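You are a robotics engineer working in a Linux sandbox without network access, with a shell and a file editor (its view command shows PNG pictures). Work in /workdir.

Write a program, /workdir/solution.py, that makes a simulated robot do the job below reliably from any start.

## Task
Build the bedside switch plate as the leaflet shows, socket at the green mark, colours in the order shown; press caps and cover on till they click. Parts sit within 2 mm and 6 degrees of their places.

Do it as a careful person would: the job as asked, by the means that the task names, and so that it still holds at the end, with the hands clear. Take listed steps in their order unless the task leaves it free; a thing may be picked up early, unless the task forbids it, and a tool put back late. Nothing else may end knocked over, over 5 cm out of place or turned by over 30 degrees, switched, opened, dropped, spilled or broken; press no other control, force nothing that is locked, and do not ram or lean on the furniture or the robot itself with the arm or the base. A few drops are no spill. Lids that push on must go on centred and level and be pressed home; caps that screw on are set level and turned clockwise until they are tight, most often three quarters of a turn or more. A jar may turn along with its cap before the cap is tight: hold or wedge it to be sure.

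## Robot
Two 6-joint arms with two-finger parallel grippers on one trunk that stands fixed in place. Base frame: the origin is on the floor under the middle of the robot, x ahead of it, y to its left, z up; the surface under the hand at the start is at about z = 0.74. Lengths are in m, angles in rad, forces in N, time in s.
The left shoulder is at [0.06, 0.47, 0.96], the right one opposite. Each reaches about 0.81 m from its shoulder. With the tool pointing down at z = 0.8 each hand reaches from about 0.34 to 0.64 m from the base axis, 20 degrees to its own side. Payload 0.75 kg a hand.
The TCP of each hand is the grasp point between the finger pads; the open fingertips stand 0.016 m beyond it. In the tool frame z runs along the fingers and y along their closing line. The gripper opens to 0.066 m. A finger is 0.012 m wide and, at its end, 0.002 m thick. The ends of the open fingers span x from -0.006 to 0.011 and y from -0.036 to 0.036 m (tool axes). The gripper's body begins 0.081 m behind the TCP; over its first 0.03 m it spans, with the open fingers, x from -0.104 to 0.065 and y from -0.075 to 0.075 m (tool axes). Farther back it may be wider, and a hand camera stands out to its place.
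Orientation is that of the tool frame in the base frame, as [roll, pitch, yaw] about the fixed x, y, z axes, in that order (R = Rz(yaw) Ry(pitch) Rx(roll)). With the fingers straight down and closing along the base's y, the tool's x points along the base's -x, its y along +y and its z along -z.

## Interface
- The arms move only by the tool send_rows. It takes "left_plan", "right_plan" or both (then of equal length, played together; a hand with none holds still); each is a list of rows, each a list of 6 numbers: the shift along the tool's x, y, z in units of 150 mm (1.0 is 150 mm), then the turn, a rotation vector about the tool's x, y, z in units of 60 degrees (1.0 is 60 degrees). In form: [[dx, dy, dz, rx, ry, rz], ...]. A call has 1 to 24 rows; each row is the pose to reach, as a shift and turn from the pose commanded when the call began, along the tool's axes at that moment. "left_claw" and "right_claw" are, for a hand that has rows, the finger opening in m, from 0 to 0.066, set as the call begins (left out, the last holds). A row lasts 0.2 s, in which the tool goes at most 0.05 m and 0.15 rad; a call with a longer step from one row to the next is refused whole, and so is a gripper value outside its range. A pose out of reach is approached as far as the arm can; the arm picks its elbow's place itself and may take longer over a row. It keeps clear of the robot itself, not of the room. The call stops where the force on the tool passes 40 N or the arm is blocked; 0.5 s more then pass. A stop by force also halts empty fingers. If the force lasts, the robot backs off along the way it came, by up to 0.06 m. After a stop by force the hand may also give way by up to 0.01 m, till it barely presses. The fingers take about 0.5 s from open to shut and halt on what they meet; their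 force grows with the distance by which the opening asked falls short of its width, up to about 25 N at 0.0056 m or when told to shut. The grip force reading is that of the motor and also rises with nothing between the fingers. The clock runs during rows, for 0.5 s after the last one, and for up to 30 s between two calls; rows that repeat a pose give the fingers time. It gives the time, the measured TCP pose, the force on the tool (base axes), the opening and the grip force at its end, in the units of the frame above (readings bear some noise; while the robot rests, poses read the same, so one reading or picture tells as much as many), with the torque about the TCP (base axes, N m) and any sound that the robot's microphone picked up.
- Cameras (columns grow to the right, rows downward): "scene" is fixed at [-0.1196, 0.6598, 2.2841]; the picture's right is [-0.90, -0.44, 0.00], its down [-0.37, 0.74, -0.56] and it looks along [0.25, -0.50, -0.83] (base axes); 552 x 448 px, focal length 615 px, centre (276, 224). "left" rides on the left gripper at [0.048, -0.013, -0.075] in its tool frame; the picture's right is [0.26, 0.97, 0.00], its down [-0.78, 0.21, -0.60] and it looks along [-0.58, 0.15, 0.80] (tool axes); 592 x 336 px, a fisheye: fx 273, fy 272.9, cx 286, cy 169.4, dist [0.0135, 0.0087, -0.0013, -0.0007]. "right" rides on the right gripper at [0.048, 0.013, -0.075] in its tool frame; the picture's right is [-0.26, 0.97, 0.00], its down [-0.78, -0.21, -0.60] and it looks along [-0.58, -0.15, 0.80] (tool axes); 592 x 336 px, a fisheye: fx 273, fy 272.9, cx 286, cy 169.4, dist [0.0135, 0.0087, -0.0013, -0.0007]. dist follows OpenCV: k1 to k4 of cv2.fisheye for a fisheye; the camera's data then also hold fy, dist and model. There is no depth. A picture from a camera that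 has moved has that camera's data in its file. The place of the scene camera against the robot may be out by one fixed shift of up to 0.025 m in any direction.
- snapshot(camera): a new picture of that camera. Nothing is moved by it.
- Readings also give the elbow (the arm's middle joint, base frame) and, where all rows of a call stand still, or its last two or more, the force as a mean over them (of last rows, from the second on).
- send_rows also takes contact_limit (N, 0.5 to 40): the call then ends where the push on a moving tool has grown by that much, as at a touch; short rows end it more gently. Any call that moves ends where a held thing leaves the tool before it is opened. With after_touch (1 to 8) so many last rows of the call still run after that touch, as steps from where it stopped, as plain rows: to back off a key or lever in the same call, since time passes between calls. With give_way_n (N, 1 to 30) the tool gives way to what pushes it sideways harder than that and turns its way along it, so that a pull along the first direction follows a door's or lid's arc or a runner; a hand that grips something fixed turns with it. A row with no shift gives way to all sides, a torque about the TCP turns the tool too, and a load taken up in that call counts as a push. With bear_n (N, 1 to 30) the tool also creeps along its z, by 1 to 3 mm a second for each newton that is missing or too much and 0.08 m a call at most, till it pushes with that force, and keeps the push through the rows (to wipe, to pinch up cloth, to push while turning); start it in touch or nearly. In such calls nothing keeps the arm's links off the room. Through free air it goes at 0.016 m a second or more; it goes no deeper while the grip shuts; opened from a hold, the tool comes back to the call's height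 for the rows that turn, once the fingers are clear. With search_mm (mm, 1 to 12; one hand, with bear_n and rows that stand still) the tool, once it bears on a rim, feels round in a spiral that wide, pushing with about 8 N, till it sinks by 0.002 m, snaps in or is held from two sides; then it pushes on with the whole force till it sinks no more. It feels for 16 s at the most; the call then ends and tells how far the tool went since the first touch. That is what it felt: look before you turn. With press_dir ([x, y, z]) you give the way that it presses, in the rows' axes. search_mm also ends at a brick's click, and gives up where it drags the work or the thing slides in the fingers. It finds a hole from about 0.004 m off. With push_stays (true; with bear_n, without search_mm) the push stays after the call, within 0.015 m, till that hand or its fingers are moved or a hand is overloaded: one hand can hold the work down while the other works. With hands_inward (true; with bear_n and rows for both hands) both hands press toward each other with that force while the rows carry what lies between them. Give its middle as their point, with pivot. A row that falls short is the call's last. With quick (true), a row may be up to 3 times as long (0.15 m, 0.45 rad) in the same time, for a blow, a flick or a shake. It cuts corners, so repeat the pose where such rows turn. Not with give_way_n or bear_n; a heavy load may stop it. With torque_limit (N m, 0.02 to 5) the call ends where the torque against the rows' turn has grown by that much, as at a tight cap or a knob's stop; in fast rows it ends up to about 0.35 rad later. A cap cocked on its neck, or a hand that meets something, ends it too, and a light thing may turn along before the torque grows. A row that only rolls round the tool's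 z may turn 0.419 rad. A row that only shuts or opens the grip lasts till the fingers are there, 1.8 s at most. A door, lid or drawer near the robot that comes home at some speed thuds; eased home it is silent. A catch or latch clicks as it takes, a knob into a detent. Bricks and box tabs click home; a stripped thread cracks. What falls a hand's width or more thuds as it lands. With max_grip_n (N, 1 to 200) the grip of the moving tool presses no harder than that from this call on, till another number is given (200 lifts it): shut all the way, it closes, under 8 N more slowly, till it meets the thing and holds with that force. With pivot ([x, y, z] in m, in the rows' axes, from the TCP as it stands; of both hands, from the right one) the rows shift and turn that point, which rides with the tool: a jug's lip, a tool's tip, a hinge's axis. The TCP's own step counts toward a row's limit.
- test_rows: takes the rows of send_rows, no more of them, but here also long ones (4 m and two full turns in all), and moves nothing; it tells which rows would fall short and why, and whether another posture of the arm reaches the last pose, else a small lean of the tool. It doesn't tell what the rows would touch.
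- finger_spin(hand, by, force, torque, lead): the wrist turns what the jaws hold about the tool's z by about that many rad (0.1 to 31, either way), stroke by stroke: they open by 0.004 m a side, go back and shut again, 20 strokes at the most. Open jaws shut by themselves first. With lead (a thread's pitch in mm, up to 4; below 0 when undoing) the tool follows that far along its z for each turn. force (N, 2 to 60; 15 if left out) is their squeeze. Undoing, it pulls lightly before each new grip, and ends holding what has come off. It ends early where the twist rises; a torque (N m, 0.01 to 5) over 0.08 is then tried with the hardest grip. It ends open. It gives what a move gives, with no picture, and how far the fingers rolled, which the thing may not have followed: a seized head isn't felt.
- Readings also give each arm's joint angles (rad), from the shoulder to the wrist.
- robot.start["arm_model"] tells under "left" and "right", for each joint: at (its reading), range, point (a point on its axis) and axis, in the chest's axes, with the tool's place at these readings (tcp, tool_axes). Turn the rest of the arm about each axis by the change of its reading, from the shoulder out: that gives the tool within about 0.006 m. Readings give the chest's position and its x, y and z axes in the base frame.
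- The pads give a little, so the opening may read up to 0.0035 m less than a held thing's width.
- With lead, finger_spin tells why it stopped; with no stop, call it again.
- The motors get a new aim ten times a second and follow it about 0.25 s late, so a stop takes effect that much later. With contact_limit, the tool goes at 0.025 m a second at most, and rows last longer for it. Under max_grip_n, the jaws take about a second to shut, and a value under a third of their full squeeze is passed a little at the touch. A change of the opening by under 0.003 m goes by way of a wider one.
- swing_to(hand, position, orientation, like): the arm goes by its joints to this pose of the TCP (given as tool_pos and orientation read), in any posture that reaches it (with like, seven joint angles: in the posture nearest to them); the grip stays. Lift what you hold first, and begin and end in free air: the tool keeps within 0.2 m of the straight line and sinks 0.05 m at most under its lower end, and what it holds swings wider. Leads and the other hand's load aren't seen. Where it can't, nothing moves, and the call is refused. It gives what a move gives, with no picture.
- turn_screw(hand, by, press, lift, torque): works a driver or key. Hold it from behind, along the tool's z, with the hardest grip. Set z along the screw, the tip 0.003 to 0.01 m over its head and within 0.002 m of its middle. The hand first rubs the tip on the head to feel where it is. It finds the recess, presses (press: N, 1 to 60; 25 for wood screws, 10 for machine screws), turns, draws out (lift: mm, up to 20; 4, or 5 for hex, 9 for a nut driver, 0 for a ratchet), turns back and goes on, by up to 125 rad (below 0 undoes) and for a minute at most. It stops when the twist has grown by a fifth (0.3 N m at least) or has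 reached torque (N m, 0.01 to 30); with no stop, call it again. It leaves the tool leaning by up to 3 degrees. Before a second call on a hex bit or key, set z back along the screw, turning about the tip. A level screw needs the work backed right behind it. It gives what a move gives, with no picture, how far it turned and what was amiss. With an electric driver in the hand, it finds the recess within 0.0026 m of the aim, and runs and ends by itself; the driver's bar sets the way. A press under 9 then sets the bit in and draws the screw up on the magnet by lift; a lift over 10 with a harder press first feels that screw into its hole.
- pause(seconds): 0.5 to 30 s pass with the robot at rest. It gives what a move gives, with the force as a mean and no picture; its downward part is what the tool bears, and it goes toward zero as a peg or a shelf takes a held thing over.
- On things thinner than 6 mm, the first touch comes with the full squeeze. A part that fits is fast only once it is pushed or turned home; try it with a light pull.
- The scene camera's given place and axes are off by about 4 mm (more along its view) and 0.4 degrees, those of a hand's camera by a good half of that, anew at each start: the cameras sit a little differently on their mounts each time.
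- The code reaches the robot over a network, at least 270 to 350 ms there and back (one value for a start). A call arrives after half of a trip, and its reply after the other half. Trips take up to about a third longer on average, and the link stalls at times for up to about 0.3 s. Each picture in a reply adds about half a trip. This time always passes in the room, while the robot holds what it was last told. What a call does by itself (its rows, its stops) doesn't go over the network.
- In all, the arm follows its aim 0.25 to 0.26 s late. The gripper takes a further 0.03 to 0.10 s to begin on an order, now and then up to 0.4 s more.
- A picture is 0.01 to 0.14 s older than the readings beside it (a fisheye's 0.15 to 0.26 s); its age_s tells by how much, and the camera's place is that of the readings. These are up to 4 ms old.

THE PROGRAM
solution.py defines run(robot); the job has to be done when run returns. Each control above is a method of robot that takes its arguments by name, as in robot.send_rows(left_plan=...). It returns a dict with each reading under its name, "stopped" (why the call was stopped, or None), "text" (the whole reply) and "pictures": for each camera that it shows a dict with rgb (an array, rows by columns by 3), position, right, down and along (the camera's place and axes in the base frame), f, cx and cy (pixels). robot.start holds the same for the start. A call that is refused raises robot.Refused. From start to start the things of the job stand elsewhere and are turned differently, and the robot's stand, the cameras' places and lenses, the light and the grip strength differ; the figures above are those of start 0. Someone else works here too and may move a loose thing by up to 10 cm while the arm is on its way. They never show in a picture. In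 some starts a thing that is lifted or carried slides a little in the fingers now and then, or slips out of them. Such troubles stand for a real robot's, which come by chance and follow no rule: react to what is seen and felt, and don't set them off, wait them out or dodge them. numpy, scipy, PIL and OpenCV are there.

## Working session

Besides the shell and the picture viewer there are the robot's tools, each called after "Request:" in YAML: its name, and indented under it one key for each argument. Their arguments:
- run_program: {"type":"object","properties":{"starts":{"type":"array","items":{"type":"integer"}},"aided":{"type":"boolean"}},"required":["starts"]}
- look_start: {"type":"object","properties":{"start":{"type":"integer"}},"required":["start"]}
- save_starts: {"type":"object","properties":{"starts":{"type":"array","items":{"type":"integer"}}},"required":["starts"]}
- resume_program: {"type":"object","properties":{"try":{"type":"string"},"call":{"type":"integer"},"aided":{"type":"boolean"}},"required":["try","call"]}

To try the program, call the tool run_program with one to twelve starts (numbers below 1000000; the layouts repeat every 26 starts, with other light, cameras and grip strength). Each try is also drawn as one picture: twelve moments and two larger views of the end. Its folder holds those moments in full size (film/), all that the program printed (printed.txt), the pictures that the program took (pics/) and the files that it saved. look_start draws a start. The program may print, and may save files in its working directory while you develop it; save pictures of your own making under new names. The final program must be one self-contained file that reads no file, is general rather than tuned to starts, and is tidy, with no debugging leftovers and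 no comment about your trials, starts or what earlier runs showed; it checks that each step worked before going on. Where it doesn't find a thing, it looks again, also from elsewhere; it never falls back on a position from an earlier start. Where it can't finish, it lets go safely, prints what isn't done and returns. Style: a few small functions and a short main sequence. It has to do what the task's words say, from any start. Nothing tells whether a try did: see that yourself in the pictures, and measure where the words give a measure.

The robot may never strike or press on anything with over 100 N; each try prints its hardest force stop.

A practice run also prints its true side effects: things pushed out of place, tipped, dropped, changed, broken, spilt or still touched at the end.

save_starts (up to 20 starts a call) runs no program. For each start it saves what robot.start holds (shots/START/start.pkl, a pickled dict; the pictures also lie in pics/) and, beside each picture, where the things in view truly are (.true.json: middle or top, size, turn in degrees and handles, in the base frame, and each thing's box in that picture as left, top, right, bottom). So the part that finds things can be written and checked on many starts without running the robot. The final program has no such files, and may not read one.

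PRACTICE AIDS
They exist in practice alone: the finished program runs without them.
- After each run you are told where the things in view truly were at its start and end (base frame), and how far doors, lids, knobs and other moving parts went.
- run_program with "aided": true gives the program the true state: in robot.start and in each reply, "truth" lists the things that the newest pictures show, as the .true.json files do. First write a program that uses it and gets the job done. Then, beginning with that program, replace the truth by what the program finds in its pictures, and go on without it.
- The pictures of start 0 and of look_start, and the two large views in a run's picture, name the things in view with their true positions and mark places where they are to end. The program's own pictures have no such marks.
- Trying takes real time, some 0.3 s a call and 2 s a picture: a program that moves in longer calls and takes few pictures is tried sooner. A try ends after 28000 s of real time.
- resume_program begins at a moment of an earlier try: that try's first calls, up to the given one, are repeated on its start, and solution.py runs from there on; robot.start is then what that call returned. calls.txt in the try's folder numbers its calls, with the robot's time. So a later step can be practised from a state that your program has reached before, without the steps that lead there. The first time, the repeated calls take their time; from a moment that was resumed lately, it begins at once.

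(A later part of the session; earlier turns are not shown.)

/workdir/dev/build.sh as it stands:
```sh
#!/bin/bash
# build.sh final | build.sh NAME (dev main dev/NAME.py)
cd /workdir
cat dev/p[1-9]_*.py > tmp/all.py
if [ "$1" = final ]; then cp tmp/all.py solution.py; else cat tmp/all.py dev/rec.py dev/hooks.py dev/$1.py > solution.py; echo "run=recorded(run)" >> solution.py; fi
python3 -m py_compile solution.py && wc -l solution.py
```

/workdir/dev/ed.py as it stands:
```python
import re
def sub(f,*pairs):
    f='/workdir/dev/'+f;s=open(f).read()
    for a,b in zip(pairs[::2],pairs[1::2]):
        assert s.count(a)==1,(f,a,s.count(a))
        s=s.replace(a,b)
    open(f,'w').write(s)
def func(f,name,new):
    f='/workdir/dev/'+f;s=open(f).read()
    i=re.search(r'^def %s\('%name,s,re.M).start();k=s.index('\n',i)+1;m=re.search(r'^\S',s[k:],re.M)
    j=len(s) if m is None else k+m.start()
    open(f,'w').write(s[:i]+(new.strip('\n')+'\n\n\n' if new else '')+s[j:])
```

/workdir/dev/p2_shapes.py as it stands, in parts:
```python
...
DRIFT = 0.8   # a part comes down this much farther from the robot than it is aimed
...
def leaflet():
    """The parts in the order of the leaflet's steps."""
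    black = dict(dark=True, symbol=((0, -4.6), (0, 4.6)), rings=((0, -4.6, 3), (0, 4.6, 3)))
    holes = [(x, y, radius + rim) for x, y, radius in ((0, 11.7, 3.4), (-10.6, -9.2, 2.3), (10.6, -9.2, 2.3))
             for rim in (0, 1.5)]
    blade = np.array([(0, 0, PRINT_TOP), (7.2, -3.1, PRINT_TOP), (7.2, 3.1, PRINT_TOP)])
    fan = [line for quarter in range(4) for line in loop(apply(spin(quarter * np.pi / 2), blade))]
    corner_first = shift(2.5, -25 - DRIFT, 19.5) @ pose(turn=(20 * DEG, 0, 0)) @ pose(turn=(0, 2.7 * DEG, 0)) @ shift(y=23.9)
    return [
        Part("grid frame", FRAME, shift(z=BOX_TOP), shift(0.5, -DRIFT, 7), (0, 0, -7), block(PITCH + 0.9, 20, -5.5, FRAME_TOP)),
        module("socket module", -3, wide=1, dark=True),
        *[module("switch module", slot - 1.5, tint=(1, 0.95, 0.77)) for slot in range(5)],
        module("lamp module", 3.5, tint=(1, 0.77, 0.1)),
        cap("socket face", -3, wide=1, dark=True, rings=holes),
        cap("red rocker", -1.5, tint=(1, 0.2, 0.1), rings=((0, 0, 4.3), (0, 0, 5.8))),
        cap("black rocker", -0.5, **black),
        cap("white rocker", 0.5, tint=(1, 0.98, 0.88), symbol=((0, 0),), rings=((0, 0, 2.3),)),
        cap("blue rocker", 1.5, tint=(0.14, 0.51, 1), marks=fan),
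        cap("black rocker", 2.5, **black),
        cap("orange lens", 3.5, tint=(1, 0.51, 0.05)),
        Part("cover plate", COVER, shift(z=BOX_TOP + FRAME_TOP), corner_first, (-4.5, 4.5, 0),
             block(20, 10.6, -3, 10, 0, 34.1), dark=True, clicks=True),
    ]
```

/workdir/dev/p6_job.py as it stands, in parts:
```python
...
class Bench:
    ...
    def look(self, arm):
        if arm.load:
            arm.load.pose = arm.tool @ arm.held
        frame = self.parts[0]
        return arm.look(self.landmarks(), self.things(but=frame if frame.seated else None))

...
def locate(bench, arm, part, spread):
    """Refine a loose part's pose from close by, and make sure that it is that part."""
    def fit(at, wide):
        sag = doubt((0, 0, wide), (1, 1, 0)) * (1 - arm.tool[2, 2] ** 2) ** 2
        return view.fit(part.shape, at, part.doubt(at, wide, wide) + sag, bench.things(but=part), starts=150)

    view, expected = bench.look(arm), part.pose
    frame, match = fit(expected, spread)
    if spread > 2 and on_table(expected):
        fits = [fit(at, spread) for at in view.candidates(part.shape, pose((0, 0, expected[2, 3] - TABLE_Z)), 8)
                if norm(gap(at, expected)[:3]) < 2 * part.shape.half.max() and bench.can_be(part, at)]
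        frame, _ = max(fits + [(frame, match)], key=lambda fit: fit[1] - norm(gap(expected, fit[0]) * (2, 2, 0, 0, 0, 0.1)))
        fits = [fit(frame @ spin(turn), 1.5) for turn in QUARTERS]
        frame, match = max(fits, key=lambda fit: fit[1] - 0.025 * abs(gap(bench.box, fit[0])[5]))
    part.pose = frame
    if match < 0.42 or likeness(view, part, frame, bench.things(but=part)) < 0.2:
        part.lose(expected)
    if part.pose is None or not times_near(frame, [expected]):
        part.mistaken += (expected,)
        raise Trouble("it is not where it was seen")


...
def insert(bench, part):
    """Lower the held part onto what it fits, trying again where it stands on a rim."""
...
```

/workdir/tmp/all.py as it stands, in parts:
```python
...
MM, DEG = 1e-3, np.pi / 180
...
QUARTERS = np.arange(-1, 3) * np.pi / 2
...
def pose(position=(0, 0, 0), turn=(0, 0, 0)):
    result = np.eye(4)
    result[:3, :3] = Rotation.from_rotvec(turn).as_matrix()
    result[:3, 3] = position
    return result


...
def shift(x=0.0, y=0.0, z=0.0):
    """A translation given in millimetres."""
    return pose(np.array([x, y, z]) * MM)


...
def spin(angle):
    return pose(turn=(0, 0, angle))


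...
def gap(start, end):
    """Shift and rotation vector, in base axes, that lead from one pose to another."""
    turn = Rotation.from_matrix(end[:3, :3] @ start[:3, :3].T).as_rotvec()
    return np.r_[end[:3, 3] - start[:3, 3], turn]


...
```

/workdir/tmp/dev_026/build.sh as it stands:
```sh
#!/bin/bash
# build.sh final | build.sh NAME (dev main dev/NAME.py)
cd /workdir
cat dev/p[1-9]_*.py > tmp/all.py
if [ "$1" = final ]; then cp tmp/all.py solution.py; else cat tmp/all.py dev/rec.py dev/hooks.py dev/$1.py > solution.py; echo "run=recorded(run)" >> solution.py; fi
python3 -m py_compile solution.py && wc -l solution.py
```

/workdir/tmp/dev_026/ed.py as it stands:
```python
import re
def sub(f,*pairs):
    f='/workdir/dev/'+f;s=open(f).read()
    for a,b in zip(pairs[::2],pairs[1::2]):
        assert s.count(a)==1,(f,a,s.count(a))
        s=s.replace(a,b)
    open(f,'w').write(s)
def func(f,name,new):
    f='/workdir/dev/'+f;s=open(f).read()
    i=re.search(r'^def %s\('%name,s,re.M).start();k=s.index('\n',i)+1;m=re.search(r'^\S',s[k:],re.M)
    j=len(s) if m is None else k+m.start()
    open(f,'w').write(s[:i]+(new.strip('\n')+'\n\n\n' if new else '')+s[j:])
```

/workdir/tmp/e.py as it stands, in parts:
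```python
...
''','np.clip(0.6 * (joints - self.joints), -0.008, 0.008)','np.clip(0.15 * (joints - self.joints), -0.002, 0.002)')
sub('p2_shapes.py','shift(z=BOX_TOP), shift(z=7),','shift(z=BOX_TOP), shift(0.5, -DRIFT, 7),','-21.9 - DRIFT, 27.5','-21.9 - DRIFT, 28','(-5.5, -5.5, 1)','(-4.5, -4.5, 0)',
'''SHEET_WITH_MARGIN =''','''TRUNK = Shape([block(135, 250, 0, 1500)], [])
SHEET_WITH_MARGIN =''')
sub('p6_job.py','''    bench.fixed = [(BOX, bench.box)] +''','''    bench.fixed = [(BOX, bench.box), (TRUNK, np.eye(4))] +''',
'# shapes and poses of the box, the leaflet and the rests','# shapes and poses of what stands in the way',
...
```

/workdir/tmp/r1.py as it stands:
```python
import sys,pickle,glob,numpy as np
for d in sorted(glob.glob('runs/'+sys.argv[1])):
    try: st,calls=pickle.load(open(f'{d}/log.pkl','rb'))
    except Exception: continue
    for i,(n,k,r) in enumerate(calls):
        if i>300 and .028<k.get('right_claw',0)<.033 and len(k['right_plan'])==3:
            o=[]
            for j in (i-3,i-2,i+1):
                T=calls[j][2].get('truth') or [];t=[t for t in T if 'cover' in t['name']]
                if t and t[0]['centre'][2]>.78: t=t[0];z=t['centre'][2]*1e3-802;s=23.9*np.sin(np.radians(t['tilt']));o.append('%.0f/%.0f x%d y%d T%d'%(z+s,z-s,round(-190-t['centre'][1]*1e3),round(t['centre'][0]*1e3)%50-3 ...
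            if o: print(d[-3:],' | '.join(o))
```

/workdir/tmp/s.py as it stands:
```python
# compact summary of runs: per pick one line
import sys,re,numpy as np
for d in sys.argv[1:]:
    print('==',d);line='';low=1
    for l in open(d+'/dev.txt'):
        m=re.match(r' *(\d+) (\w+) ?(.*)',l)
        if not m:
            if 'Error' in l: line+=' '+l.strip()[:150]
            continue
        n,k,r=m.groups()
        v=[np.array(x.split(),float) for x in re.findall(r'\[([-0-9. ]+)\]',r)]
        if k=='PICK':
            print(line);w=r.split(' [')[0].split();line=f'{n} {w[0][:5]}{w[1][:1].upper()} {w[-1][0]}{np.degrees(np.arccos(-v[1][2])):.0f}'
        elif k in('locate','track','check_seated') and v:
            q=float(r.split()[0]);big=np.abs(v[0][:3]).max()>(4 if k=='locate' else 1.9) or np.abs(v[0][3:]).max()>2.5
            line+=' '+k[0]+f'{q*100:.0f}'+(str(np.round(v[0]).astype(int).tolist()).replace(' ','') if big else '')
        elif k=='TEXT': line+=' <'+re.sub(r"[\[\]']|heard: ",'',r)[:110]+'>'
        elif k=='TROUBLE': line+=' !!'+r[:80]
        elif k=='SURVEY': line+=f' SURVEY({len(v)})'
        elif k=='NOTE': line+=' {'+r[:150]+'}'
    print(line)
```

```bash
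cd /workdir; python3 - <<'E'
import sys;sys.path.insert(0,'dev')
from ed import *
sub('p2_shapes.py','shift(2.5, -25 - DRIFT, 19.5) @ pose(turn=(20 * DEG, 0, 0)) @ pose(turn=(0, 2.7 * DEG, 0)) @ shift(y=23.9)','shift(3.8, -23.7, 18) @ pose(turn=np.radians((20, 2.7, 0.2))) @ shift(y=23.9)','(-4.5, 4.5, 0)','(-4, 6.2, 0)')
sub('p6_job.py','''        fits = [fit(frame @ spin(turn), 1.5) for turn in QUARTERS]
        frame, match = max(fits, key=lambda fit: fit[1] - 0.025 * abs(gap(bench.box, fit[0])[5]))
''','''        fits = [fit(frame @ spin(turn), 1.5) for turn in QUARTERS]
        frame, match = max(fits, key=lambda fit: fit[1] - oddness(fit[0]))
''','''    view, expected = bench.look(arm), part.pose
''','''    def oddness(at):
        return 0.04 * abs(at[:2, 0] @ bench.box[:2, 1]) + 0.06 * (at[:2, 0] @ expected[:2, 0] < -0.3)

    view, expected = bench.look(arm), part.pose
''')
E
python3 - <<'E'
from scipy.spatial.transform import Rotation as R
import numpy as np
print(np.degrees((R.from_rotvec(np.radians((20,0,0)))*R.from_rotvec(np.radians((0,2.7,0)))).as_rotvec()))
for z in (.48,.2,0,-.48): m=R.from_rotvec(np.radians((20,2.7,z))).as_matrix();print(z,np.degrees(np.arctan2(m[1,0],m[0,0])))
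m=R.from_rotvec(np.radians((-12,3,0))).as_matrix();print(np.degrees(np.arctan2(m[1,0],m[0,0])))
E
for s in 200 201 202 203 204 207 208 209 210; do python3 tmp/s.py runs/029_start$s | grep -A3 -E 'sabotage|left the' | tail -3 | cut -c1-150; echo; done
```

```text
[19.99628367  2.67252658  0.47123854]
0.48 0.937493764260377
0.2 0.6629789789309501
0 0.4668896192212454
-0.48 -0.0037505408039977275
-0.31336577390308223
104 sockeM l40 l80 l68 t59 t81[0,-2,-1,-3,1,-1]
120 sockeM r15 l65 l58 t57 t55
135 sockeM r0 l73[1,5,-1,0,0,-1] l67 t62 t63 t60 t69 {p9:1:0}

333 lampM l40 l79[-2,0,-5,0,-1,0] l78 t68[0,-3,-1,-6,1,-1] t78
349 lampM r0 l74 l75 t74 t73 t74 t73 {p9:1:0}
372 sockeF r0 l71 l71 t69 t73 t71 t70 <snap> {p9:1:0}

127 sockeM l40 l85 l78 t79 t78[1,1,2,1,0,0]
143 sockeM r0 !!it is not where it was seen l77[2,0,1,-1,0,-180] {recover}
150 sockeM r0 !!it is not where it was seen l79[-2,1,-2,1,-1,180] {recover}

106 sockeM r50 l79 l81 t74[0,0,-2,-2,-1,0] t85
122 sockeM r8 !!it is not where it was seen l77[1,0,0,0,0,180] {recover}
127 sockeM r0 l74 l72 t65 t58 t57 t59 {p9:1:0}

102 sockeM l15 l67 l60 t57 t60
117 sockeM r0 l63 l65 t54 t60 t57 t56 {p9:1:0}
140 switcM l0 l78 l81 t77 t80

183 switcM l45 l67 l71 t52[0,3,-2,-3,-1,1] t63
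200 switcM r50 l68[5,0,-2,1,-1,0] l63[2,0,-1,0,-4,0] t69[0,0,-1,-4,1,0] t62
217 switcM r0 !!it is not where it was seen l74[1,2,0,-1,0,-180] {recover}

332 lampM l42 l89 l84 t75 t81
348 lampM r0 l74 l71 t76 t75 t71 t72 t73 t73 {p9:1:0}
376 sockeF r0 l67 l66 t65 t68 t63 t69 <snap> {p9:1:0}

124 sockeM r40 l81 l71 t67 t82
139 sockeM l0 !!it is not where it was seen l74[2,0,1,0,0,180] {recover}
146 sockeM l0 !!it is not where it was seen l74[-4,-1,0,0,0,-180] {recover}

321 lampM l42 l83 l80 t72 t74
338 lampM r12 l77 l74 t77 t82 t82 t83 {p9:1:0}
361 sockeF r0 l80 l72 t68 t70 t65 t73 <snap> {p9:1:0}
```

```bash
cd /workdir; sed -i 's/np.radians((20, 2.7, 0.2))/np.radians((20, 2.7, -0.5))/' dev/p2_shapes.py; dev/build.sh m3; echo 5 | xargs -P2 -n1 python3 tmp/dry.py
```

```text
1450 solution.py
5 27s cl57@8 16 r0 l0 r0 r12 l0 r0 l5 r0 l5 r0 l5 r0 r25 r0 r0 r0 r0 r4 r4 r0 r0 r0 []
```

Request:
run_program:
  starts: [212,213,214,215,216,217,218,219,220,221,222,223]
  aided: true

```text
start 212: the program ran to its end; ended at 999 s after 513 calls; force stops 0; side effects: none; picture: runs/030_start212/film.png
truly, at the start (base frame, m): grid frame middle [0.286, -0.027, 0.754], turned -92.0 degrees; wide socket module middle [0.518, 0.069, 0.757], turned -88.0 degrees; pilot lamp module middle [0.511, -0.002, 0.757], turned -89.0 degrees; switch module middle [0.432, 0.012, 0.757], turned -70.0 degrees; switch module middle [0.387, 0.068, 0.757], turned -96.0 degrees; switch module middle [0.45, 0.107, 0.757], turned -95.0 degrees; switch module middle [0.385, 0.165, 0.757], turned -54.0 degrees; switch module middle [0.625, 0.033, 0.757], turned -64.0 degrees; socket face middle [0.528, -0.485, 0.746], turned -90.0 degrees; orange lens middle [0.435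, -0.437, 0.746], turned -63.0 degrees; red rocker middle [0.432, -0.489, 0.746], turned -90.0 degrees; black rocker middle [0.495, -0.376, 0.746], turned -111.0 degrees; white rocker middle [0.3, -0.489, 0.746], turned -88.0 degrees; blue rocker middle [0.446, -0.552, 0.746], turned -104.0 degrees; black rocker middle [0.433, -0.354, 0.746], turned -94.0 degrees; cover plate middle [0.318, -0.312, 0.757], turned -97.0 degrees
truly, at the end (base frame, m): grid frame middle [0.485, -0.19, 0.794], turned -90.0 degrees; wide socket module middle [0.486, -0.123, 0.79], turned -90.0 degrees; pilot lamp module middle [0.486, -0.267, 0.79], turned -90.0 degrees; switch module middle [0.486, -0.2, 0.79], turned -90.0 degrees; switch module middle [0.486, -0.245, 0.79], turned -90.0 degrees; switch module middle [0.486, -0.178, 0.79], turned -90.0 degrees; switch module middle [0.486, -0.222, 0.79], turned -90.0 degrees; switch module middle [0.486, -0.156, 0.79], turned -90.0 degrees; socket face middle [0.486, -0.123, 0.805], turned -90.0 degrees; orange lens middle [0.486, -0.267, 0.805], turned -91.0 degrees; red rocker middle [0.486, -0.156, 0.805], turned -90.0 degrees; black rocker middle [0.486, -0.245, 0.805], turned -90.0 degrees; white rocker middle [0.486, -0.2, 0.805], turned -90.0 degrees; blue rocker middle [0.486, -0.222, 0.805], turned -90.0 degrees; black rocker middle [0.486, -0.178, 0.805], turned -90.0 degrees; cover plate middle [0.485, -0.19, 0.802], turned -90.0 degrees

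start 213: the program ran to its end; ended at 1026 s after 519 calls; force stops 0; side effects: none; picture: runs/030_start213/film.png
truly, at the start (base frame, m): grid frame middle [0.321, -0.048, 0.754], turned -86.0 degrees; wide socket module middle [0.506, 0.094, 0.757], turned -86.0 degrees; pilot lamp module middle [0.514, -0.004, 0.757], turned -83.0 degrees; switch module middle [0.437, 0.019, 0.757], turned -100.0 degrees; switch module middle [0.435, 0.066, 0.757], turned -97.0 degrees; switch module middle [0.412, 0.143, 0.757], turned -112.0 degrees; switch module middle [0.341, 0.169, 0.757], turned -77.0 degrees; switch module middle [0.501, 0.199, 0.757], turned -77.0 degrees; socket face middle [0.603, -0.42, 0.746], turned -67.0 degrees; orange lens middle [0.417, -0.439, 0.746], turned -96.0 degrees; red rocker middle [0.434, -0.511, 0.746], turned -82.0 degrees; black rocker middle [0.491, -0.435, 0.746], turned -115.0 degrees; white rocker middle [0.311, -0.497, 0.746], turned -84.0 degrees; blue rocker middle [0.639, -0.543, 0.746], turned -82.0 degrees; black rocker middle [0.452, -0.384, 0.746], turned -96.0 degrees; cover plate middle [0.314, -0.324, 0.757], turned -85.0 degrees
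truly, at the end (base frame, m): grid frame middle [0.486, -0.189, 0.794], turned -90.0 degrees; pilot lamp module middle [0.486, -0.267, 0.79], turned -90.0 degrees; switch module middle [0.486, -0.245, 0.79], turned -90.0 degrees; switch module middle [0.486, -0.2, 0.79], turned -90.0 degrees; switch module middle [0.486, -0.178, 0.79], turned -90.0 degrees; switch module middle [0.486, -0.222, 0.79], turned -90.0 degrees; switch module middle [0.486, -0.156, 0.79], turned -90.0 degrees; socket face middle [0.486, -0.122, 0.805], turned -90.0 degrees; orange lens middle [0.486, -0.267, 0.805], turned -90.0 degrees; red rocker middle [0.486, -0.156, 0.805], turned -90.0 degrees; black rocker middle [0.486, -0.178, 0.805], turned -90.0 degrees; white rocker middle [0.486, -0.2, 0.805], turned -90.0 degrees; blue rocker middle [0.486, -0.222, 0.805], turned -90.0 degrees; black rocker middle [0.486, -0.245, 0.805], turned -90.0 degrees; cover plate middle [0.485, -0.19, 0.802], turned -90.0 degrees; blue dispenser pump head middle [0.405, 0.32, 0.896], slid to -0.0 (shut 0.0, open 0.011)
truly, parts that move: blue dispenser pump head slides from 0 (shut) to 11 (open) mm: -0 at the start, -0 to -0 on the way, -0 at the end

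start 214: the program ran to its end; ended at 1061 s after 536 calls; force stops 0; side effects: none; picture: runs/030_start214/film.png
truly, at the start (base frame, m): grid frame middle [0.306, -0.027, 0.754], turned -96.0 degrees; wide socket module middle [0.575, 0.078, 0.757], turned -75.0 degrees; pilot lamp module middle [0.515, -0.003, 0.757], turned -84.0 degrees; switch module middle [0.432, 0.023, 0.757], turned -102.0 degrees; switch module middle [0.411, 0.082, 0.757], turned -124.0 degrees; switch module middle [0.502, 0.097, 0.757], turned -74.0 degrees; switch module middle [0.393, 0.168, 0.757], turned -76.0 degrees; switch module middle [0.471, 0.175, 0.757], turned -117.0 degrees; socket face middle [0.499, -0.485, 0.746], turned -88.0 degrees; orange lens middle [0.457, -0.435, 0.746], turned -95.0 degrees; red rocker middle [0.428, -0.56, 0.746], turned -104.0 degrees; black rocker middle [0.5, -0.393, 0.746], turned -90.0 degrees; white rocker middle [0.396, -0.495, 0.746], turned -85.0 degrees; blue rocker middle [0.638, -0.476, 0.746], turned -107.0 degrees; black rocker middle [0.425, -0.39, 0.746], turned -94.0 degrees; cover plate middle [0.323, -0.345, 0.757], turned -91.0 degrees
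truly, at the end (base frame, m): grid frame middle [0.486, -0.19, 0.794], turned -90.0 degrees; wide socket module middle [0.486, -0.123, 0.79], turned -90.0 degrees; pilot lamp module middle [0.486, -0.267, 0.79], turned -90.0 degrees; switch module middle [0.486, -0.245, 0.79], turned -90.0 degrees; switch module middle [0.486, -0.201, 0.79], turned -90.0 degrees; switch module middle [0.486, -0.156, 0.79], turned -90.0 degrees; socket face middle [0.486, -0.123, 0.805], turned -90.0 degrees; orange lens middle [0.486, -0.267, 0.805], turned -90.0 degrees; red rocker middle [0.486, -0.156, 0.805], turned -90.0 degrees; black rocker middle [0.486, -0.245, 0.805], turned -90.0 degrees; white rocker middle [0.486, -0.201, 0.805], turned -90.0 degrees; blue rocker middle [0.486, -0.223, 0.805], turned -90.0 degrees; black rocker middle [0.486, -0.179, 0.805], turned -90.0 degrees; cover plate middle [0.485, -0.19, 0.802], turned -90.0 degrees; blue dispenser pump head middle [0.405, 0.32, 0.896], slid to -0.0 (shut 0.0, open 0.011); blue dispenser pump middle [0.405, 0.325, 0.811], turned -90.0 degrees
truly, parts that move: blue dispenser pump head slides from 0 (shut) to 11 (open) mm: -0 at the start, -0 to -0 on the way, -0 at the end

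start 215: the program ran to its end; ended at 1094 s after 535 calls; force stops 0; side effects: none; picture: runs/030_start215/film.png
truly, at the start (base frame, m): grid frame middle [0.288, -0.025, 0.754], turned -90.0 degrees; wide socket module middle [0.575, 0.059, 0.757], turned -102.0 degrees; pilot lamp module middle [0.514, -0.018, 0.757], turned -76.0 degrees; switch module middle [0.395, 0.007, 0.757], turned -117.0 degrees; switch module middle [0.474, 0.07, 0.757], turned -124.0 degrees; switch module middle [0.449, 0.154, 0.757], turned -92.0 degrees; switch module middle [0.368, 0.137, 0.757], turned -108.0 degrees; switch module middle [0.611, 0.125, 0.757], turned -103.0 degrees; socket face middle [0.521, -0.452, 0.746], turned -104.0 degrees; orange lens middle [0.45, -0.449, 0.746], turned -116.0 degrees; red rocker middle [0.447, -0.535, 0.746], turned -109.0 degrees; black rocker middle [0.564, -0.381, 0.746], turned -79.0 degrees; white rocker middle [0.35, -0.509, 0.746], turned -114.0 degrees; blue rocker middle [0.609, -0.497, 0.746], turned -121.0 degrees; black rocker middle [0.446, -0.384, 0.746], turned -77.0 degrees; cover plate middle [0.302, -0.346, 0.757], turned -93.0 degrees
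truly, at the end (base frame, m): grid frame middle [0.486, -0.19, 0.794], turned -90.0 degrees; wide socket module middle [0.486, -0.123, 0.79], turned -90.0 degrees; pilot lamp module middle [0.486, -0.267, 0.79], turned -90.0 degrees; switch module middle [0.486, -0.178, 0.79], turned -90.0 degrees; switch module middle [0.486, -0.2, 0.79], turned -90.0 degrees; switch module middle [0.486, -0.245, 0.79], turned -90.0 degrees; switch module middle [0.486, -0.222, 0.79], turned -90.0 degrees; switch module middle [0.486, -0.156, 0.79], turned -90.0 degrees; socket face middle [0.486, -0.123, 0.805], turned -90.0 degrees; orange lens middle [0.486, -0.267, 0.805], turned -90.0 degrees; red rocker middle [0.486, -0.156, 0.805], turned -90.0 degrees; black rocker middle [0.486, -0.245, 0.805], turned -90.0 degrees; white rocker middle [0.486, -0.2, 0.805], turned -90.0 degrees; blue rocker middle [0.486, -0.222, 0.805], turned -90.0 degrees; black rocker middle [0.486, -0.178, 0.805], turned -90.0 degrees; cover plate middle [0.485, -0.19, 0.802], turned -90.0 degrees
truly, parts that move: blue dispenser pump head slides from 0 (shut) to 11 (open) mm: -0 at the start, -0 to -0 on the way, -0 at the end

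start 216: the program ran to its end; ended at 1082 s after 407 calls; force stops 0; side effects: none; picture: runs/030_start216/film.png
truly, at the start (base frame, m): grid frame middle [0.282, -0.054, 0.754], turned -91.0 degrees; wide socket module middle [0.496, 0.081, 0.757], turned -93.0 degrees; pilot lamp module middle [0.519, 0.001, 0.757], turned -87.0 degrees; switch module middle [0.44, -0.014, 0.757], turned -114.0 degrees; switch module middle [0.431, 0.057, 0.757], turned -101.0 degrees; switch module middle [0.433, 0.114, 0.757], turned -96.0 degrees; switch module middle [0.352, 0.138, 0.757], turned -62.0 degrees; switch module middle [0.611, 0.118, 0.757], turned -71.0 degrees; socket face middle [0.611, -0.435, 0.746], turned -75.0 degrees; orange lens middle [0.525, -0.498, 0.746], turned -82.0 degrees; red rocker middle [0.386, -0.547, 0.746], turned -103.0 degrees; black rocker middle [0.51, -0.438, 0.746], turned -64.0 degrees; white rocker middle [0.44, -0.482, 0.746], turned -108.0 degrees; blue rocker middle [0.569, -0.56, 0.746], turned -121.0 degrees; black rocker middle [0.503, -0.369, 0.746], turned -74.0 degrees; cover plate middle [0.319, -0.314, 0.757], turned -94.0 degrees
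truly, at the end (base frame, m): grid frame middle [0.484, -0.19, 0.794], turned -90.0 degrees; wide socket module middle [0.484, -0.123, 0.79], turned -90.0 degrees; pilot lamp module middle [0.519, 0.001, 0.757], turned -87.0 degrees; switch module middle [0.44, -0.014, 0.757], turned -114.0 degrees; switch module middle [0.431, 0.057, 0.757], turned -101.0 degrees; switch module middle [0.433, 0.114, 0.757], turned -96.0 degrees; switch module middle [0.486, -0.159, 0.806], turned 89.0 degrees; switch module middle [0.701, 0.092, 0.757], turned -72.0 degrees; socket face middle [0.611, -0.435, 0.746], turned -75.0 degrees; orange lens middle [0.525, -0.498, 0.746], turned -82.0 degrees; red rocker middle [0.386, -0.547, 0.746], turned -103.0 degrees; black rocker middle [0.51, -0.438, 0.746], turned -64.0 degrees; white rocker middle [0.44, -0.482, 0.746], turned -108.0 degrees; blue rocker middle [0.569, -0.56, 0.746], turned -121.0 degrees; black rocker middle [0.503, -0.369, 0.746], turned -74.0 degrees; cover plate middle [0.319, -0.314, 0.757], turned -94.0 degrees
truly, parts that move: blue dispenser pump head slides from 0 (shut) to 11 (open) mm: -0 at the start, -0 to -0 on the way, -0 at the end
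Not fitted: switch module, switch module, switch module, switch module, switch module, lamp module, socket face, red rocker, black rocker, white rocker, blue rocker, black rocker, orange lens, cover plate (no hand reaches the switch module).

start 217: the program ran to its end; ended at 1053 s after 527 calls; force stops 0; side effects: none; picture: runs/030_start217/film.png
truly, at the start (base frame, m): grid frame middle [0.302, -0.027, 0.754], turned -83.0 degrees; wide socket module middle [0.627, -0.011, 0.757], turned -116.0 degrees; pilot lamp module middle [0.547, -0.009, 0.757], turned -83.0 degrees; switch module middle [0.424, -0.003, 0.757], turned -85.0 degrees; switch module middle [0.424, 0.076, 0.757], turned -66.0 degrees; switch module middle [0.432, 0.168, 0.757], turned -121.0 degrees; switch module middle [0.311, 0.147, 0.757], turned -74.0 degrees; switch module middle [0.63, 0.14, 0.757], turned -102.0 degrees; socket face middle [0.515, -0.473, 0.746], turned -67.0 degrees; orange lens middle [0.405, -0.465, 0.746], turned -79.0 degrees; red rocker middle [0.449, -0.562, 0.746], turned -76.0 degrees; black rocker middle [0.542, -0.409, 0.746], turned -95.0 degrees; white rocker middle [0.27, -0.496, 0.746], turned -92.0 degrees; blue rocker middle [0.382, -0.529, 0.746], turned -120.0 degrees; black rocker middle [0.437, -0.361, 0.746], turned -103.0 degrees; cover plate middle [0.308, -0.321, 0.757], turned -88.0 degrees
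truly, at the end (base frame, m): grid frame middle [0.486, -0.19, 0.794], turned -90.0 degrees; wide socket module middle [0.486, -0.123, 0.79], turned -90.0 degrees; pilot lamp module middle [0.486, -0.267, 0.79], turned -90.0 degrees; switch module middle [0.486, -0.179, 0.79], turned -90.0 degrees; switch module middle [0.486, -0.246, 0.79], turned -90.0 degrees; switch module middle [0.486, -0.201, 0.79], turned -90.0 degrees; switch module middle [0.486, -0.223, 0.79], turned -90.0 degrees; socket face middle [0.486, -0.123, 0.805], turned -90.0 degrees; orange lens middle [0.486, -0.267, 0.805], turned -90.0 degrees; red rocker middle [0.486, -0.156, 0.805], turned -90.0 degrees; black rocker middle [0.486, -0.179, 0.805], turned -90.0 degrees; white rocker middle [0.486, -0.201, 0.805], turned -90.0 degrees; blue rocker middle [0.486, -0.223, 0.805], turned -90.0 degrees; black rocker middle [0.486, -0.246, 0.805], turned -90.0 degrees; cover plate middle [0.485, -0.19, 0.802], turned -90.0 degrees; brass thumb nut middle [0.295, 0.32, 0.747], turned 90.0 degrees
truly, parts that move: blue dispenser pump head slides from 0 (shut) to 11 (open) mm: -0 at the start, -0 to -0 on the way, -0 at the end

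start 218: the program ran to its end; ended at 1009 s after 506 calls; force stops 0; side effects: none; picture: runs/030_start218/film.png
truly, at the start (base frame, m): grid frame middle [0.306, -0.079, 0.754], turned -80.0 degrees; wide socket module middle [0.524, 0.079, 0.757], turned -96.0 degrees; pilot lamp module middle [0.456, 0.057, 0.757], turned -101.0 degrees; switch module middle [0.443, 0.008, 0.757], turned -78.0 degrees; switch module middle [0.37, 0.075, 0.757], turned -111.0 degrees; switch module middle [0.303, 0.071, 0.757], turned -94.0 degrees; switch module middle [0.419, 0.193, 0.757], turned -92.0 degrees; switch module middle [0.61, 0.043, 0.757], turned -120.0 degrees; socket face middle [0.5, -0.458, 0.746], turned -98.0 degrees; orange lens middle [0.427, -0.433, 0.746], turned -83.0 degrees; red rocker middle [0.413, -0.496, 0.746], turned -119.0 degrees; black rocker middle [0.504, -0.368, 0.746], turned -98.0 degrees; white rocker middle [0.323, -0.505, 0.746], turned -90.0 degrees; blue rocker middle [0.597, -0.567, 0.746], turned -84.0 degrees; black rocker middle [0.406, -0.39, 0.746], turned -89.0 degrees; cover plate middle [0.302, -0.339, 0.757], turned -87.0 degrees
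truly, at the end (base frame, m): grid frame middle [0.486, -0.19, 0.794], turned -90.0 degrees; pilot lamp module middle [0.486, -0.267, 0.79], turned -90.0 degrees; socket face middle [0.486, -0.122, 0.805], turned -90.0 degrees; orange lens middle [0.486, -0.267, 0.805], turned -90.0 degrees; red rocker middle [0.486, -0.156, 0.805], turned -90.0 degrees; black rocker middle [0.486, -0.245, 0.805], turned -90.0 degrees; white rocker middle [0.486, -0.2, 0.805], turned -90.0 degrees; blue rocker middle [0.486, -0.222, 0.805], turned -90.0 degrees; black rocker middle [0.486, -0.178, 0.805], turned -90.0 degrees; cover plate middle [0.485, -0.19, 0.802], turned -90.0 degrees; blue dispenser pump head middle [0.405, 0.32, 0.896], slid to -0.0 (shut 0.0, open 0.011); blue dispenser pump middle [0.405, 0.325, 0.811], turned -90.0 degrees; brass thumb nut middle [0.295, 0.32, 0.747], turned 90.0 degrees; frame rest middle [0.302, -0.339, 0.746], turned -87.0 degrees; brass thumb nut middle [0.295, 0.39, 0.747], turned 90.0 degrees; black dispenser pump head middle [0.475, 0.32, 0.896], slid to -0.0 (shut 0.0, open 0.011)
truly, parts that move: blue dispenser pump head slides from 0 (shut) to 11 (open) mm: -0 at the start, -0 to -0 on the way, -0 at the end; black dispenser pump head slides from 0 (shut) to 11 (open) mm: -0 at the start, -0 to -0 on the way, -0 at the end

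start 219: the program ran to its end; ended at 1060 s after 533 calls; force stops 0; side effects: none; picture: runs/030_start219/film.png
truly, at the start (base frame, m): grid frame middle [0.313, -0.082, 0.754], turned -81.0 degrees; wide socket module middle [0.579, 0.041, 0.757], turned -84.0 degrees; pilot lamp module middle [0.501, -0.018, 0.757], turned -83.0 degrees; switch module middle [0.43, -0.005, 0.757], turned -88.0 degrees; switch module middle [0.485, 0.065, 0.757], turned -75.0 degrees; switch module middle [0.444, 0.156, 0.757], turned -72.0 degrees; switch module middle [0.366, 0.14, 0.757], turned -114.0 degrees; switch module middle [0.641, 0.119, 0.757], turned -57.0 degrees; socket face middle [0.58, -0.495, 0.746], turned -110.0 degrees; orange lens middle [0.486, -0.449, 0.746], turned -53.0 degrees; red rocker middle [0.402, -0.532, 0.746], turned -86.0 degrees; black rocker middle [0.529, -0.388, 0.746], turned -61.0 degrees; white rocker middle [0.262, -0.512, 0.746], turned -86.0 degrees; blue rocker middle [0.492, -0.537, 0.746], turned -103.0 degrees; black rocker middle [0.417, -0.398, 0.746], turned -122.0 degrees; cover plate middle [0.322, -0.353, 0.757], turned -90.0 degrees
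truly, at the end (base frame, m): grid frame middle [0.485, -0.19, 0.794], turned -90.0 degrees; wide socket module middle [0.485, -0.123, 0.79], turned -90.0 degrees; pilot lamp module middle [0.486, -0.267, 0.79], turned -89.0 degrees; switch module middle [0.486, -0.222, 0.79], turned -90.0 degrees; switch module middle [0.486, -0.245, 0.79], turned -90.0 degrees; switch module middle [0.486, -0.2, 0.79], turned -90.0 degrees; switch module middle [0.486, -0.178, 0.79], turned -90.0 degrees; socket face middle [0.485, -0.123, 0.805], turned -90.0 degrees; orange lens middle [0.486, -0.267, 0.805], turned -89.0 degrees; red rocker middle [0.485, -0.156, 0.805], turned -90.0 degrees; black rocker middle [0.486, -0.245, 0.805], turned -90.0 degrees; white rocker middle [0.486, -0.2, 0.805], turned -90.0 degrees; blue rocker middle [0.486, -0.222, 0.805], turned -90.0 degrees; black rocker middle [0.486, -0.178, 0.805], turned -90.0 degrees; cover plate middle [0.485, -0.19, 0.802], turned -89.0 degrees; blue dispenser pump head middle [0.405, 0.32, 0.896], slid to -0.0 (shut 0.0, open 0.011)
truly, parts that move: blue dispenser pump head slides from 0 (shut) to 11 (open) mm: -0 at the start, -0 to -0 on the way, -0 at the end

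start 220: the program ran to its end; ended at 1121 s after 561 calls; force stops 0; side effects: none; picture: runs/030_start220/film.png
truly, at the start (base frame, m): grid frame middle [0.357, -0.061, 0.754], turned -78.0 degrees; wide socket module middle [0.552, 0.085, 0.757], turned -76.0 degrees; pilot lamp module middle [0.573, -0.004, 0.757], turned -105.0 degrees; switch module middle [0.474, 0.016, 0.757], turned -99.0 degrees; switch module middle [0.475, 0.077, 0.757], turned -106.0 degrees; switch module middle [0.49, 0.176, 0.757], turned -107.0 degrees; switch module middle [0.317, 0.135, 0.757], turned -62.0 degrees; switch module middle [0.556, 0.164, 0.757], turned -109.0 degrees; socket face middle [0.658, -0.367, 0.746], turned -102.0 degrees; orange lens middle [0.524, -0.464, 0.746], turned -87.0 degrees; red rocker middle [0.434, -0.54, 0.746], turned -98.0 degrees; black rocker middle [0.549, -0.423, 0.746], turned -87.0 degrees; white rocker middle [0.313, -0.494, 0.746], turned -57.0 degrees; blue rocker middle [0.621, -0.469, 0.746], turned -107.0 degrees; black rocker middle [0.477, -0.392, 0.746], turned -112.0 degrees; cover plate middle [0.368, -0.322, 0.757], turned -92.0 degrees
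truly, at the end (base frame, m): grid frame middle [0.536, -0.189, 0.794], turned -90.0 degrees; pilot lamp module middle [0.536, -0.267, 0.79], turned -90.0 degrees; switch module middle [0.536, -0.222, 0.79], turned -90.0 degrees; switch module middle [0.536, -0.2, 0.79], turned -90.0 degrees; switch module middle [0.536, -0.245, 0.79], turned -90.0 degrees; socket face middle [0.536, -0.122, 0.805], turned -90.0 degrees; orange lens middle [0.536, -0.267, 0.805], turned -90.0 degrees; red rocker middle [0.536, -0.156, 0.805], turned -90.0 degrees; black rocker middle [0.536, -0.178, 0.805], turned -89.0 degrees; white rocker middle [0.536, -0.2, 0.805], turned -90.0 degrees; blue rocker middle [0.536, -0.222, 0.805], turned -90.0 degrees; black rocker middle [0.536, -0.245, 0.805], turned -90.0 degrees; cover plate middle [0.535, -0.19, 0.802], turned -90.0 degrees; blue dispenser pump head middle [0.455, 0.32, 0.896], slid to -0.0 (shut 0.0, open 0.011); blue dispenser pump middle [0.455, 0.325, 0.811], turned -90.0 degrees; frame rest middle [0.368, -0.322, 0.746], turned -92.0 degrees
truly, parts that move: blue dispenser pump head slides from 0 (shut) to 11 (open) mm: -0 at the start, -0 to -0 on the way, -0 at the end

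start 221: the program ran to its end; ended at 1005 s after 516 calls; force stops 0; side effects: none; picture: runs/030_start221/film.png
truly, at the start (base frame, m): grid frame middle [0.289, -0.032, 0.754], turned -93.0 degrees; wide socket module middle [0.536, 0.097, 0.757], turned -106.0 degrees; pilot lamp module middle [0.53, 0.011, 0.757], turned -80.0 degrees; switch module middle [0.445, -0.004, 0.757], turned -112.0 degrees; switch module middle [0.431, 0.059, 0.757], turned -103.0 degrees; switch module middle [0.387, 0.171, 0.757], turned -68.0 degrees; switch module middle [0.319, 0.139, 0.757], turned -101.0 degrees; switch module middle [0.461, 0.208, 0.757], turned -76.0 degrees; socket face middle [0.505, -0.469, 0.746], turned -92.0 degrees; orange lens middle [0.411, -0.456, 0.746], turned -73.0 degrees; red rocker middle [0.439, -0.539, 0.746], turned -100.0 degrees; black rocker middle [0.51, -0.385, 0.746], turned -124.0 degrees; white rocker middle [0.318, -0.5, 0.746], turned -63.0 degrees; blue rocker middle [0.461, -0.582, 0.746], turned -98.0 degrees; black rocker middle [0.416, -0.393, 0.746], turned -88.0 degrees; cover plate middle [0.306, -0.323, 0.757], turned -89.0 degrees
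truly, at the end (base frame, m): grid frame middle [0.486, -0.19, 0.794], turned -90.0 degrees; wide socket module middle [0.486, -0.122, 0.79], turned -90.0 degrees; pilot lamp module middle [0.486, -0.267, 0.79], turned -90.0 degrees; switch module middle [0.486, -0.222, 0.79], turned -90.0 degrees; switch module middle [0.486, -0.2, 0.79], turned -90.0 degrees; switch module middle [0.486, -0.178, 0.79], turned -90.0 degrees; switch module middle [0.486, -0.245, 0.79], turned -90.0 degrees; socket face middle [0.486, -0.122, 0.805], turned -90.0 degrees; orange lens middle [0.486, -0.267, 0.805], turned -90.0 degrees; red rocker middle [0.486, -0.156, 0.805], turned -90.0 degrees; black rocker middle [0.486, -0.245, 0.805], turned -90.0 degrees; white rocker middle [0.486, -0.2, 0.805], turned -90.0 degrees; blue rocker middle [0.486, -0.222, 0.805], turned -90.0 degrees; black rocker middle [0.486, -0.178, 0.805], turned -90.0 degrees; cover plate middle [0.485, -0.19, 0.802], turned -90.0 degrees; blue dispenser pump head middle [0.405, 0.32, 0.896], slid to -0.0 (shut 0.0, open 0.011)
truly, parts that move: blue dispenser pump head slides from 0 (shut) to 11 (open) mm: -0 at the start, -0 to -0 on the way, -0 at the end

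start 222: the program ran to its end; ended at 1093 s after 539 calls; force stops 0; side effects: none; picture: runs/030_start222/film.png
truly, at the start (base frame, m): grid frame middle [0.308, -0.034, 0.754], turned -101.0 degrees; wide socket module middle [0.627, 0.075, 0.757], turned -91.0 degrees; pilot lamp module middle [0.596, -0.016, 0.757], turned -76.0 degrees; switch module middle [0.514, 0.061, 0.757], turned -95.0 degrees; switch module middle [0.434, -0.008, 0.757], turned -99.0 degrees; switch module middle [0.413, 0.117, 0.757], turned -70.0 degrees; switch module middle [0.324, 0.151, 0.757], turned -125.0 degrees; switch module middle [0.415, 0.179, 0.757], turned -48.0 degrees; socket face middle [0.517, -0.477, 0.746], turned -89.0 degrees; orange lens middle [0.412, -0.432, 0.746], turned -85.0 degrees; red rocker middle [0.432, -0.514, 0.746], turned -78.0 degrees; black rocker middle [0.492, -0.364, 0.746], turned -79.0 degrees; white rocker middle [0.299, -0.477, 0.746], turned -116.0 degrees; blue rocker middle [0.602, -0.556, 0.746], turned -75.0 degrees; black rocker middle [0.418, -0.369, 0.746], turned -78.0 degrees; cover plate middle [0.304, -0.314, 0.757], turned -94.0 degrees
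truly, at the end (base frame, m): switch module middle [0.486, -0.245, 0.79], turned -90.0 degrees; switch module middle [0.486, -0.222, 0.79], turned -90.0 degrees; socket face middle [0.485, -0.122, 0.805], turned -90.0 degrees; orange lens middle [0.486, -0.267, 0.805], turned -90.0 degrees; red rocker middle [0.486, -0.156, 0.805], turned -90.0 degrees; black rocker middle [0.486, -0.178, 0.805], turned -90.0 degrees; white rocker middle [0.486, -0.2, 0.805], turned -90.0 degrees; blue rocker middle [0.486, -0.222, 0.805], turned -90.0 degrees; black rocker middle [0.486, -0.245, 0.805], turned -90.0 degrees; cover plate middle [0.485, -0.19, 0.802], turned -89.0 degrees; blue dispenser pump head middle [0.405, 0.32, 0.896], slid to -0.0 (shut 0.0, open 0.011); blue dispenser pump middle [0.405, 0.325, 0.811], turned -90.0 degrees; brass thumb nut middle [0.295, 0.32, 0.747], turned 90.0 degrees; frame rest middle [0.304, -0.314, 0.746], turned -94.0 degrees; black dispenser pump head middle [0.475, 0.32, 0.896], slid to -0.0 (shut 0.0, open 0.011); brass thumb nut middle [0.295, 0.39, 0.747], turned 90.0 degrees
truly, parts that move: blue dispenser pump head slides from 0 (shut) to 11 (open) mm: -0 at the start, -0 to -0 on the way, -0 at the end; black dispenser pump head slides from 0 (shut) to 11 (open) mm: -0 at the start, -0 to -0 on the way, -0 at the end

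start 223: the program ran to its end; ended at 1077 s after 543 calls; force stops 0; side effects: none; picture: runs/030_start223/film.png
truly, at the start (base frame, m): grid frame middle [0.293, -0.068, 0.754], turned -96.0 degrees; wide socket module middle [0.599, 0.109, 0.757], turned -99.0 degrees; pilot lamp module middle [0.532, -0.003, 0.757], turned -93.0 degrees; switch module middle [0.439, -0.019, 0.757], turned -101.0 degrees; switch module middle [0.385, 0.074, 0.757], turned -84.0 degrees; switch module middle [0.426, 0.141, 0.757], turned -72.0 degrees; switch module middle [0.404, 0.193, 0.757], turned -92.0 degrees; switch module middle [0.511, 0.126, 0.757], turned -98.0 degrees; socket face middle [0.612, -0.49, 0.746], turned -94.0 degrees; orange lens middle [0.533, -0.47, 0.746], turned -83.0 degrees; red rocker middle [0.417, -0.525, 0.746], turned -81.0 degrees; black rocker middle [0.541, -0.387, 0.746], turned -82.0 degrees; white rocker middle [0.425, -0.464, 0.746], turned -70.0 degrees; blue rocker middle [0.531, -0.521, 0.746], turned -108.0 degrees; black rocker middle [0.433, -0.384, 0.746], turned -72.0 degrees; cover plate middle [0.318, -0.348, 0.757], turned -93.0 degrees
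truly, at the end (base frame, m): grid frame middle [0.485, -0.189, 0.794], turned -90.0 degrees; pilot lamp module middle [0.486, -0.267, 0.79], turned -90.0 degrees; switch module middle [0.486, -0.222, 0.79], turned -90.0 degrees; switch module middle [0.486, -0.245, 0.79], turned -90.0 degrees; switch module middle [0.486, -0.2, 0.79], turned -90.0 degrees; socket face middle [0.486, -0.122, 0.805], turned -90.0 degrees; orange lens middle [0.486, -0.267, 0.805], turned -90.0 degrees; red rocker middle [0.486, -0.156, 0.805], turned -90.0 degrees; black rocker middle [0.485, -0.178, 0.805], turned -89.0 degrees; white rocker middle [0.486, -0.2, 0.805], turned -90.0 degrees; blue rocker middle [0.486, -0.222, 0.805], turned -90.0 degrees; black rocker middle [0.486, -0.245, 0.805], turned -90.0 degrees; cover plate middle [0.485, -0.19, 0.802], turned -90.0 degrees; blue dispenser pump head middle [0.405, 0.32, 0.896], slid to -0.0 (shut 0.0, open 0.011); blue dispenser pump middle [0.405, 0.325, 0.811], turned -90.0 degrees; frame rest middle [0.318, -0.348, 0.746], turned -93.0 degrees
truly, parts that move: blue dispenser pump head slides from 0 (shut) to 11 (open) mm: -0 at the start, -0 to -0 on the way, -0 at the end
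```

```bash
cd /workdir; python3 tmp/s.py runs/030_* | cut -c1-250 | grep -E '==|!!|pop'; python3 tmp/r1.py '030*'
```

```text
== runs/030_start212
== runs/030_start213
== runs/030_start214
== runs/030_start215
178 switcM l0 !!it is not where it was seen l29[-11,-7,0,0,0,14] {recover} SURVEY(11) SURVEY(12)
== runs/030_start216
168 switcM l30 !!it is not where it was seen l30[19,22,1,0,0,1] {recover} SURVEY(13) SURVEY(14) !!no hand reaches the switch module {recover} SURVEY(13) SURVEY(14) !!no hand reaches the switch module {recover} SURVEY(13) SURVEY(14) !!no hand reaches 
296 switcM l40 l52 l52 t62[0,1,-1,-6,1,0] t57 !!the right hand does not reach it {recover}
313 switcM r0 l42[-3,-2,1,0,0,3] l52 t53[0,0,-5,0,-5,0] t46 t53[-3,0,-5,1,1,0] t64[0,0,6,0,10,0] {p9:0:0} !!it does not go down {recover} c50[-18,-2,10,-5,-2,1] SURVEY(13) SURVEY(14) !!no hand reaches the switch module {recover} SURVEY(13) SURVEY(14)
== runs/030_start217
== runs/030_start218
== runs/030_start219
== runs/030_start220
== runs/030_start221
== runs/030_start222
== runs/030_start223
212 27/11 x2 y-5 T0 | 25/9 x0 y0 T0 | 1/1 x0 y0 T0
213 28/12 x2 y-3 T0 | 25/9 x0 y0 T0 | 10/2 x-1 y-1 T0
214 28/12 x2 y-5 T0 | 27/11 x-1 y0 T0 | 10/2 x-1 y0 T0
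215 27/11 x1 y-3 T0 | 25/11 x-1 y0 T0 | 1/1 x0 y0 T0
217 27/11 x2 y-3 T0 | 24/10 x-1 y0 T0 | 1/1 x0 y0 T0
218 27/11 x3 y-3 T0 | 26/10 x0 y0 T0 | 1/1 x0 y2 T0
219 29/13 x3 y-3 T0 | 27/11 x1 y0 T0 | 7/5 x0 y1 T0
220 27/11 x-1 y-3 T0 | 24/10 x-3 y0 T2 | 10/2 x-1 y0 T0
221 28/12 x3 y-3 T0 | 26/10 x1 y0 T0 | 14/6 x1 y0 T0
222 27/11 x3 y-4 T0 | 26/10 x1 y0 T0 | 7/5 x1 y1 T0
223 28/12 x3 y-5 T0 | 27/11 x0 y-1 T0 | 10/2 x-1 y-1 T0
```

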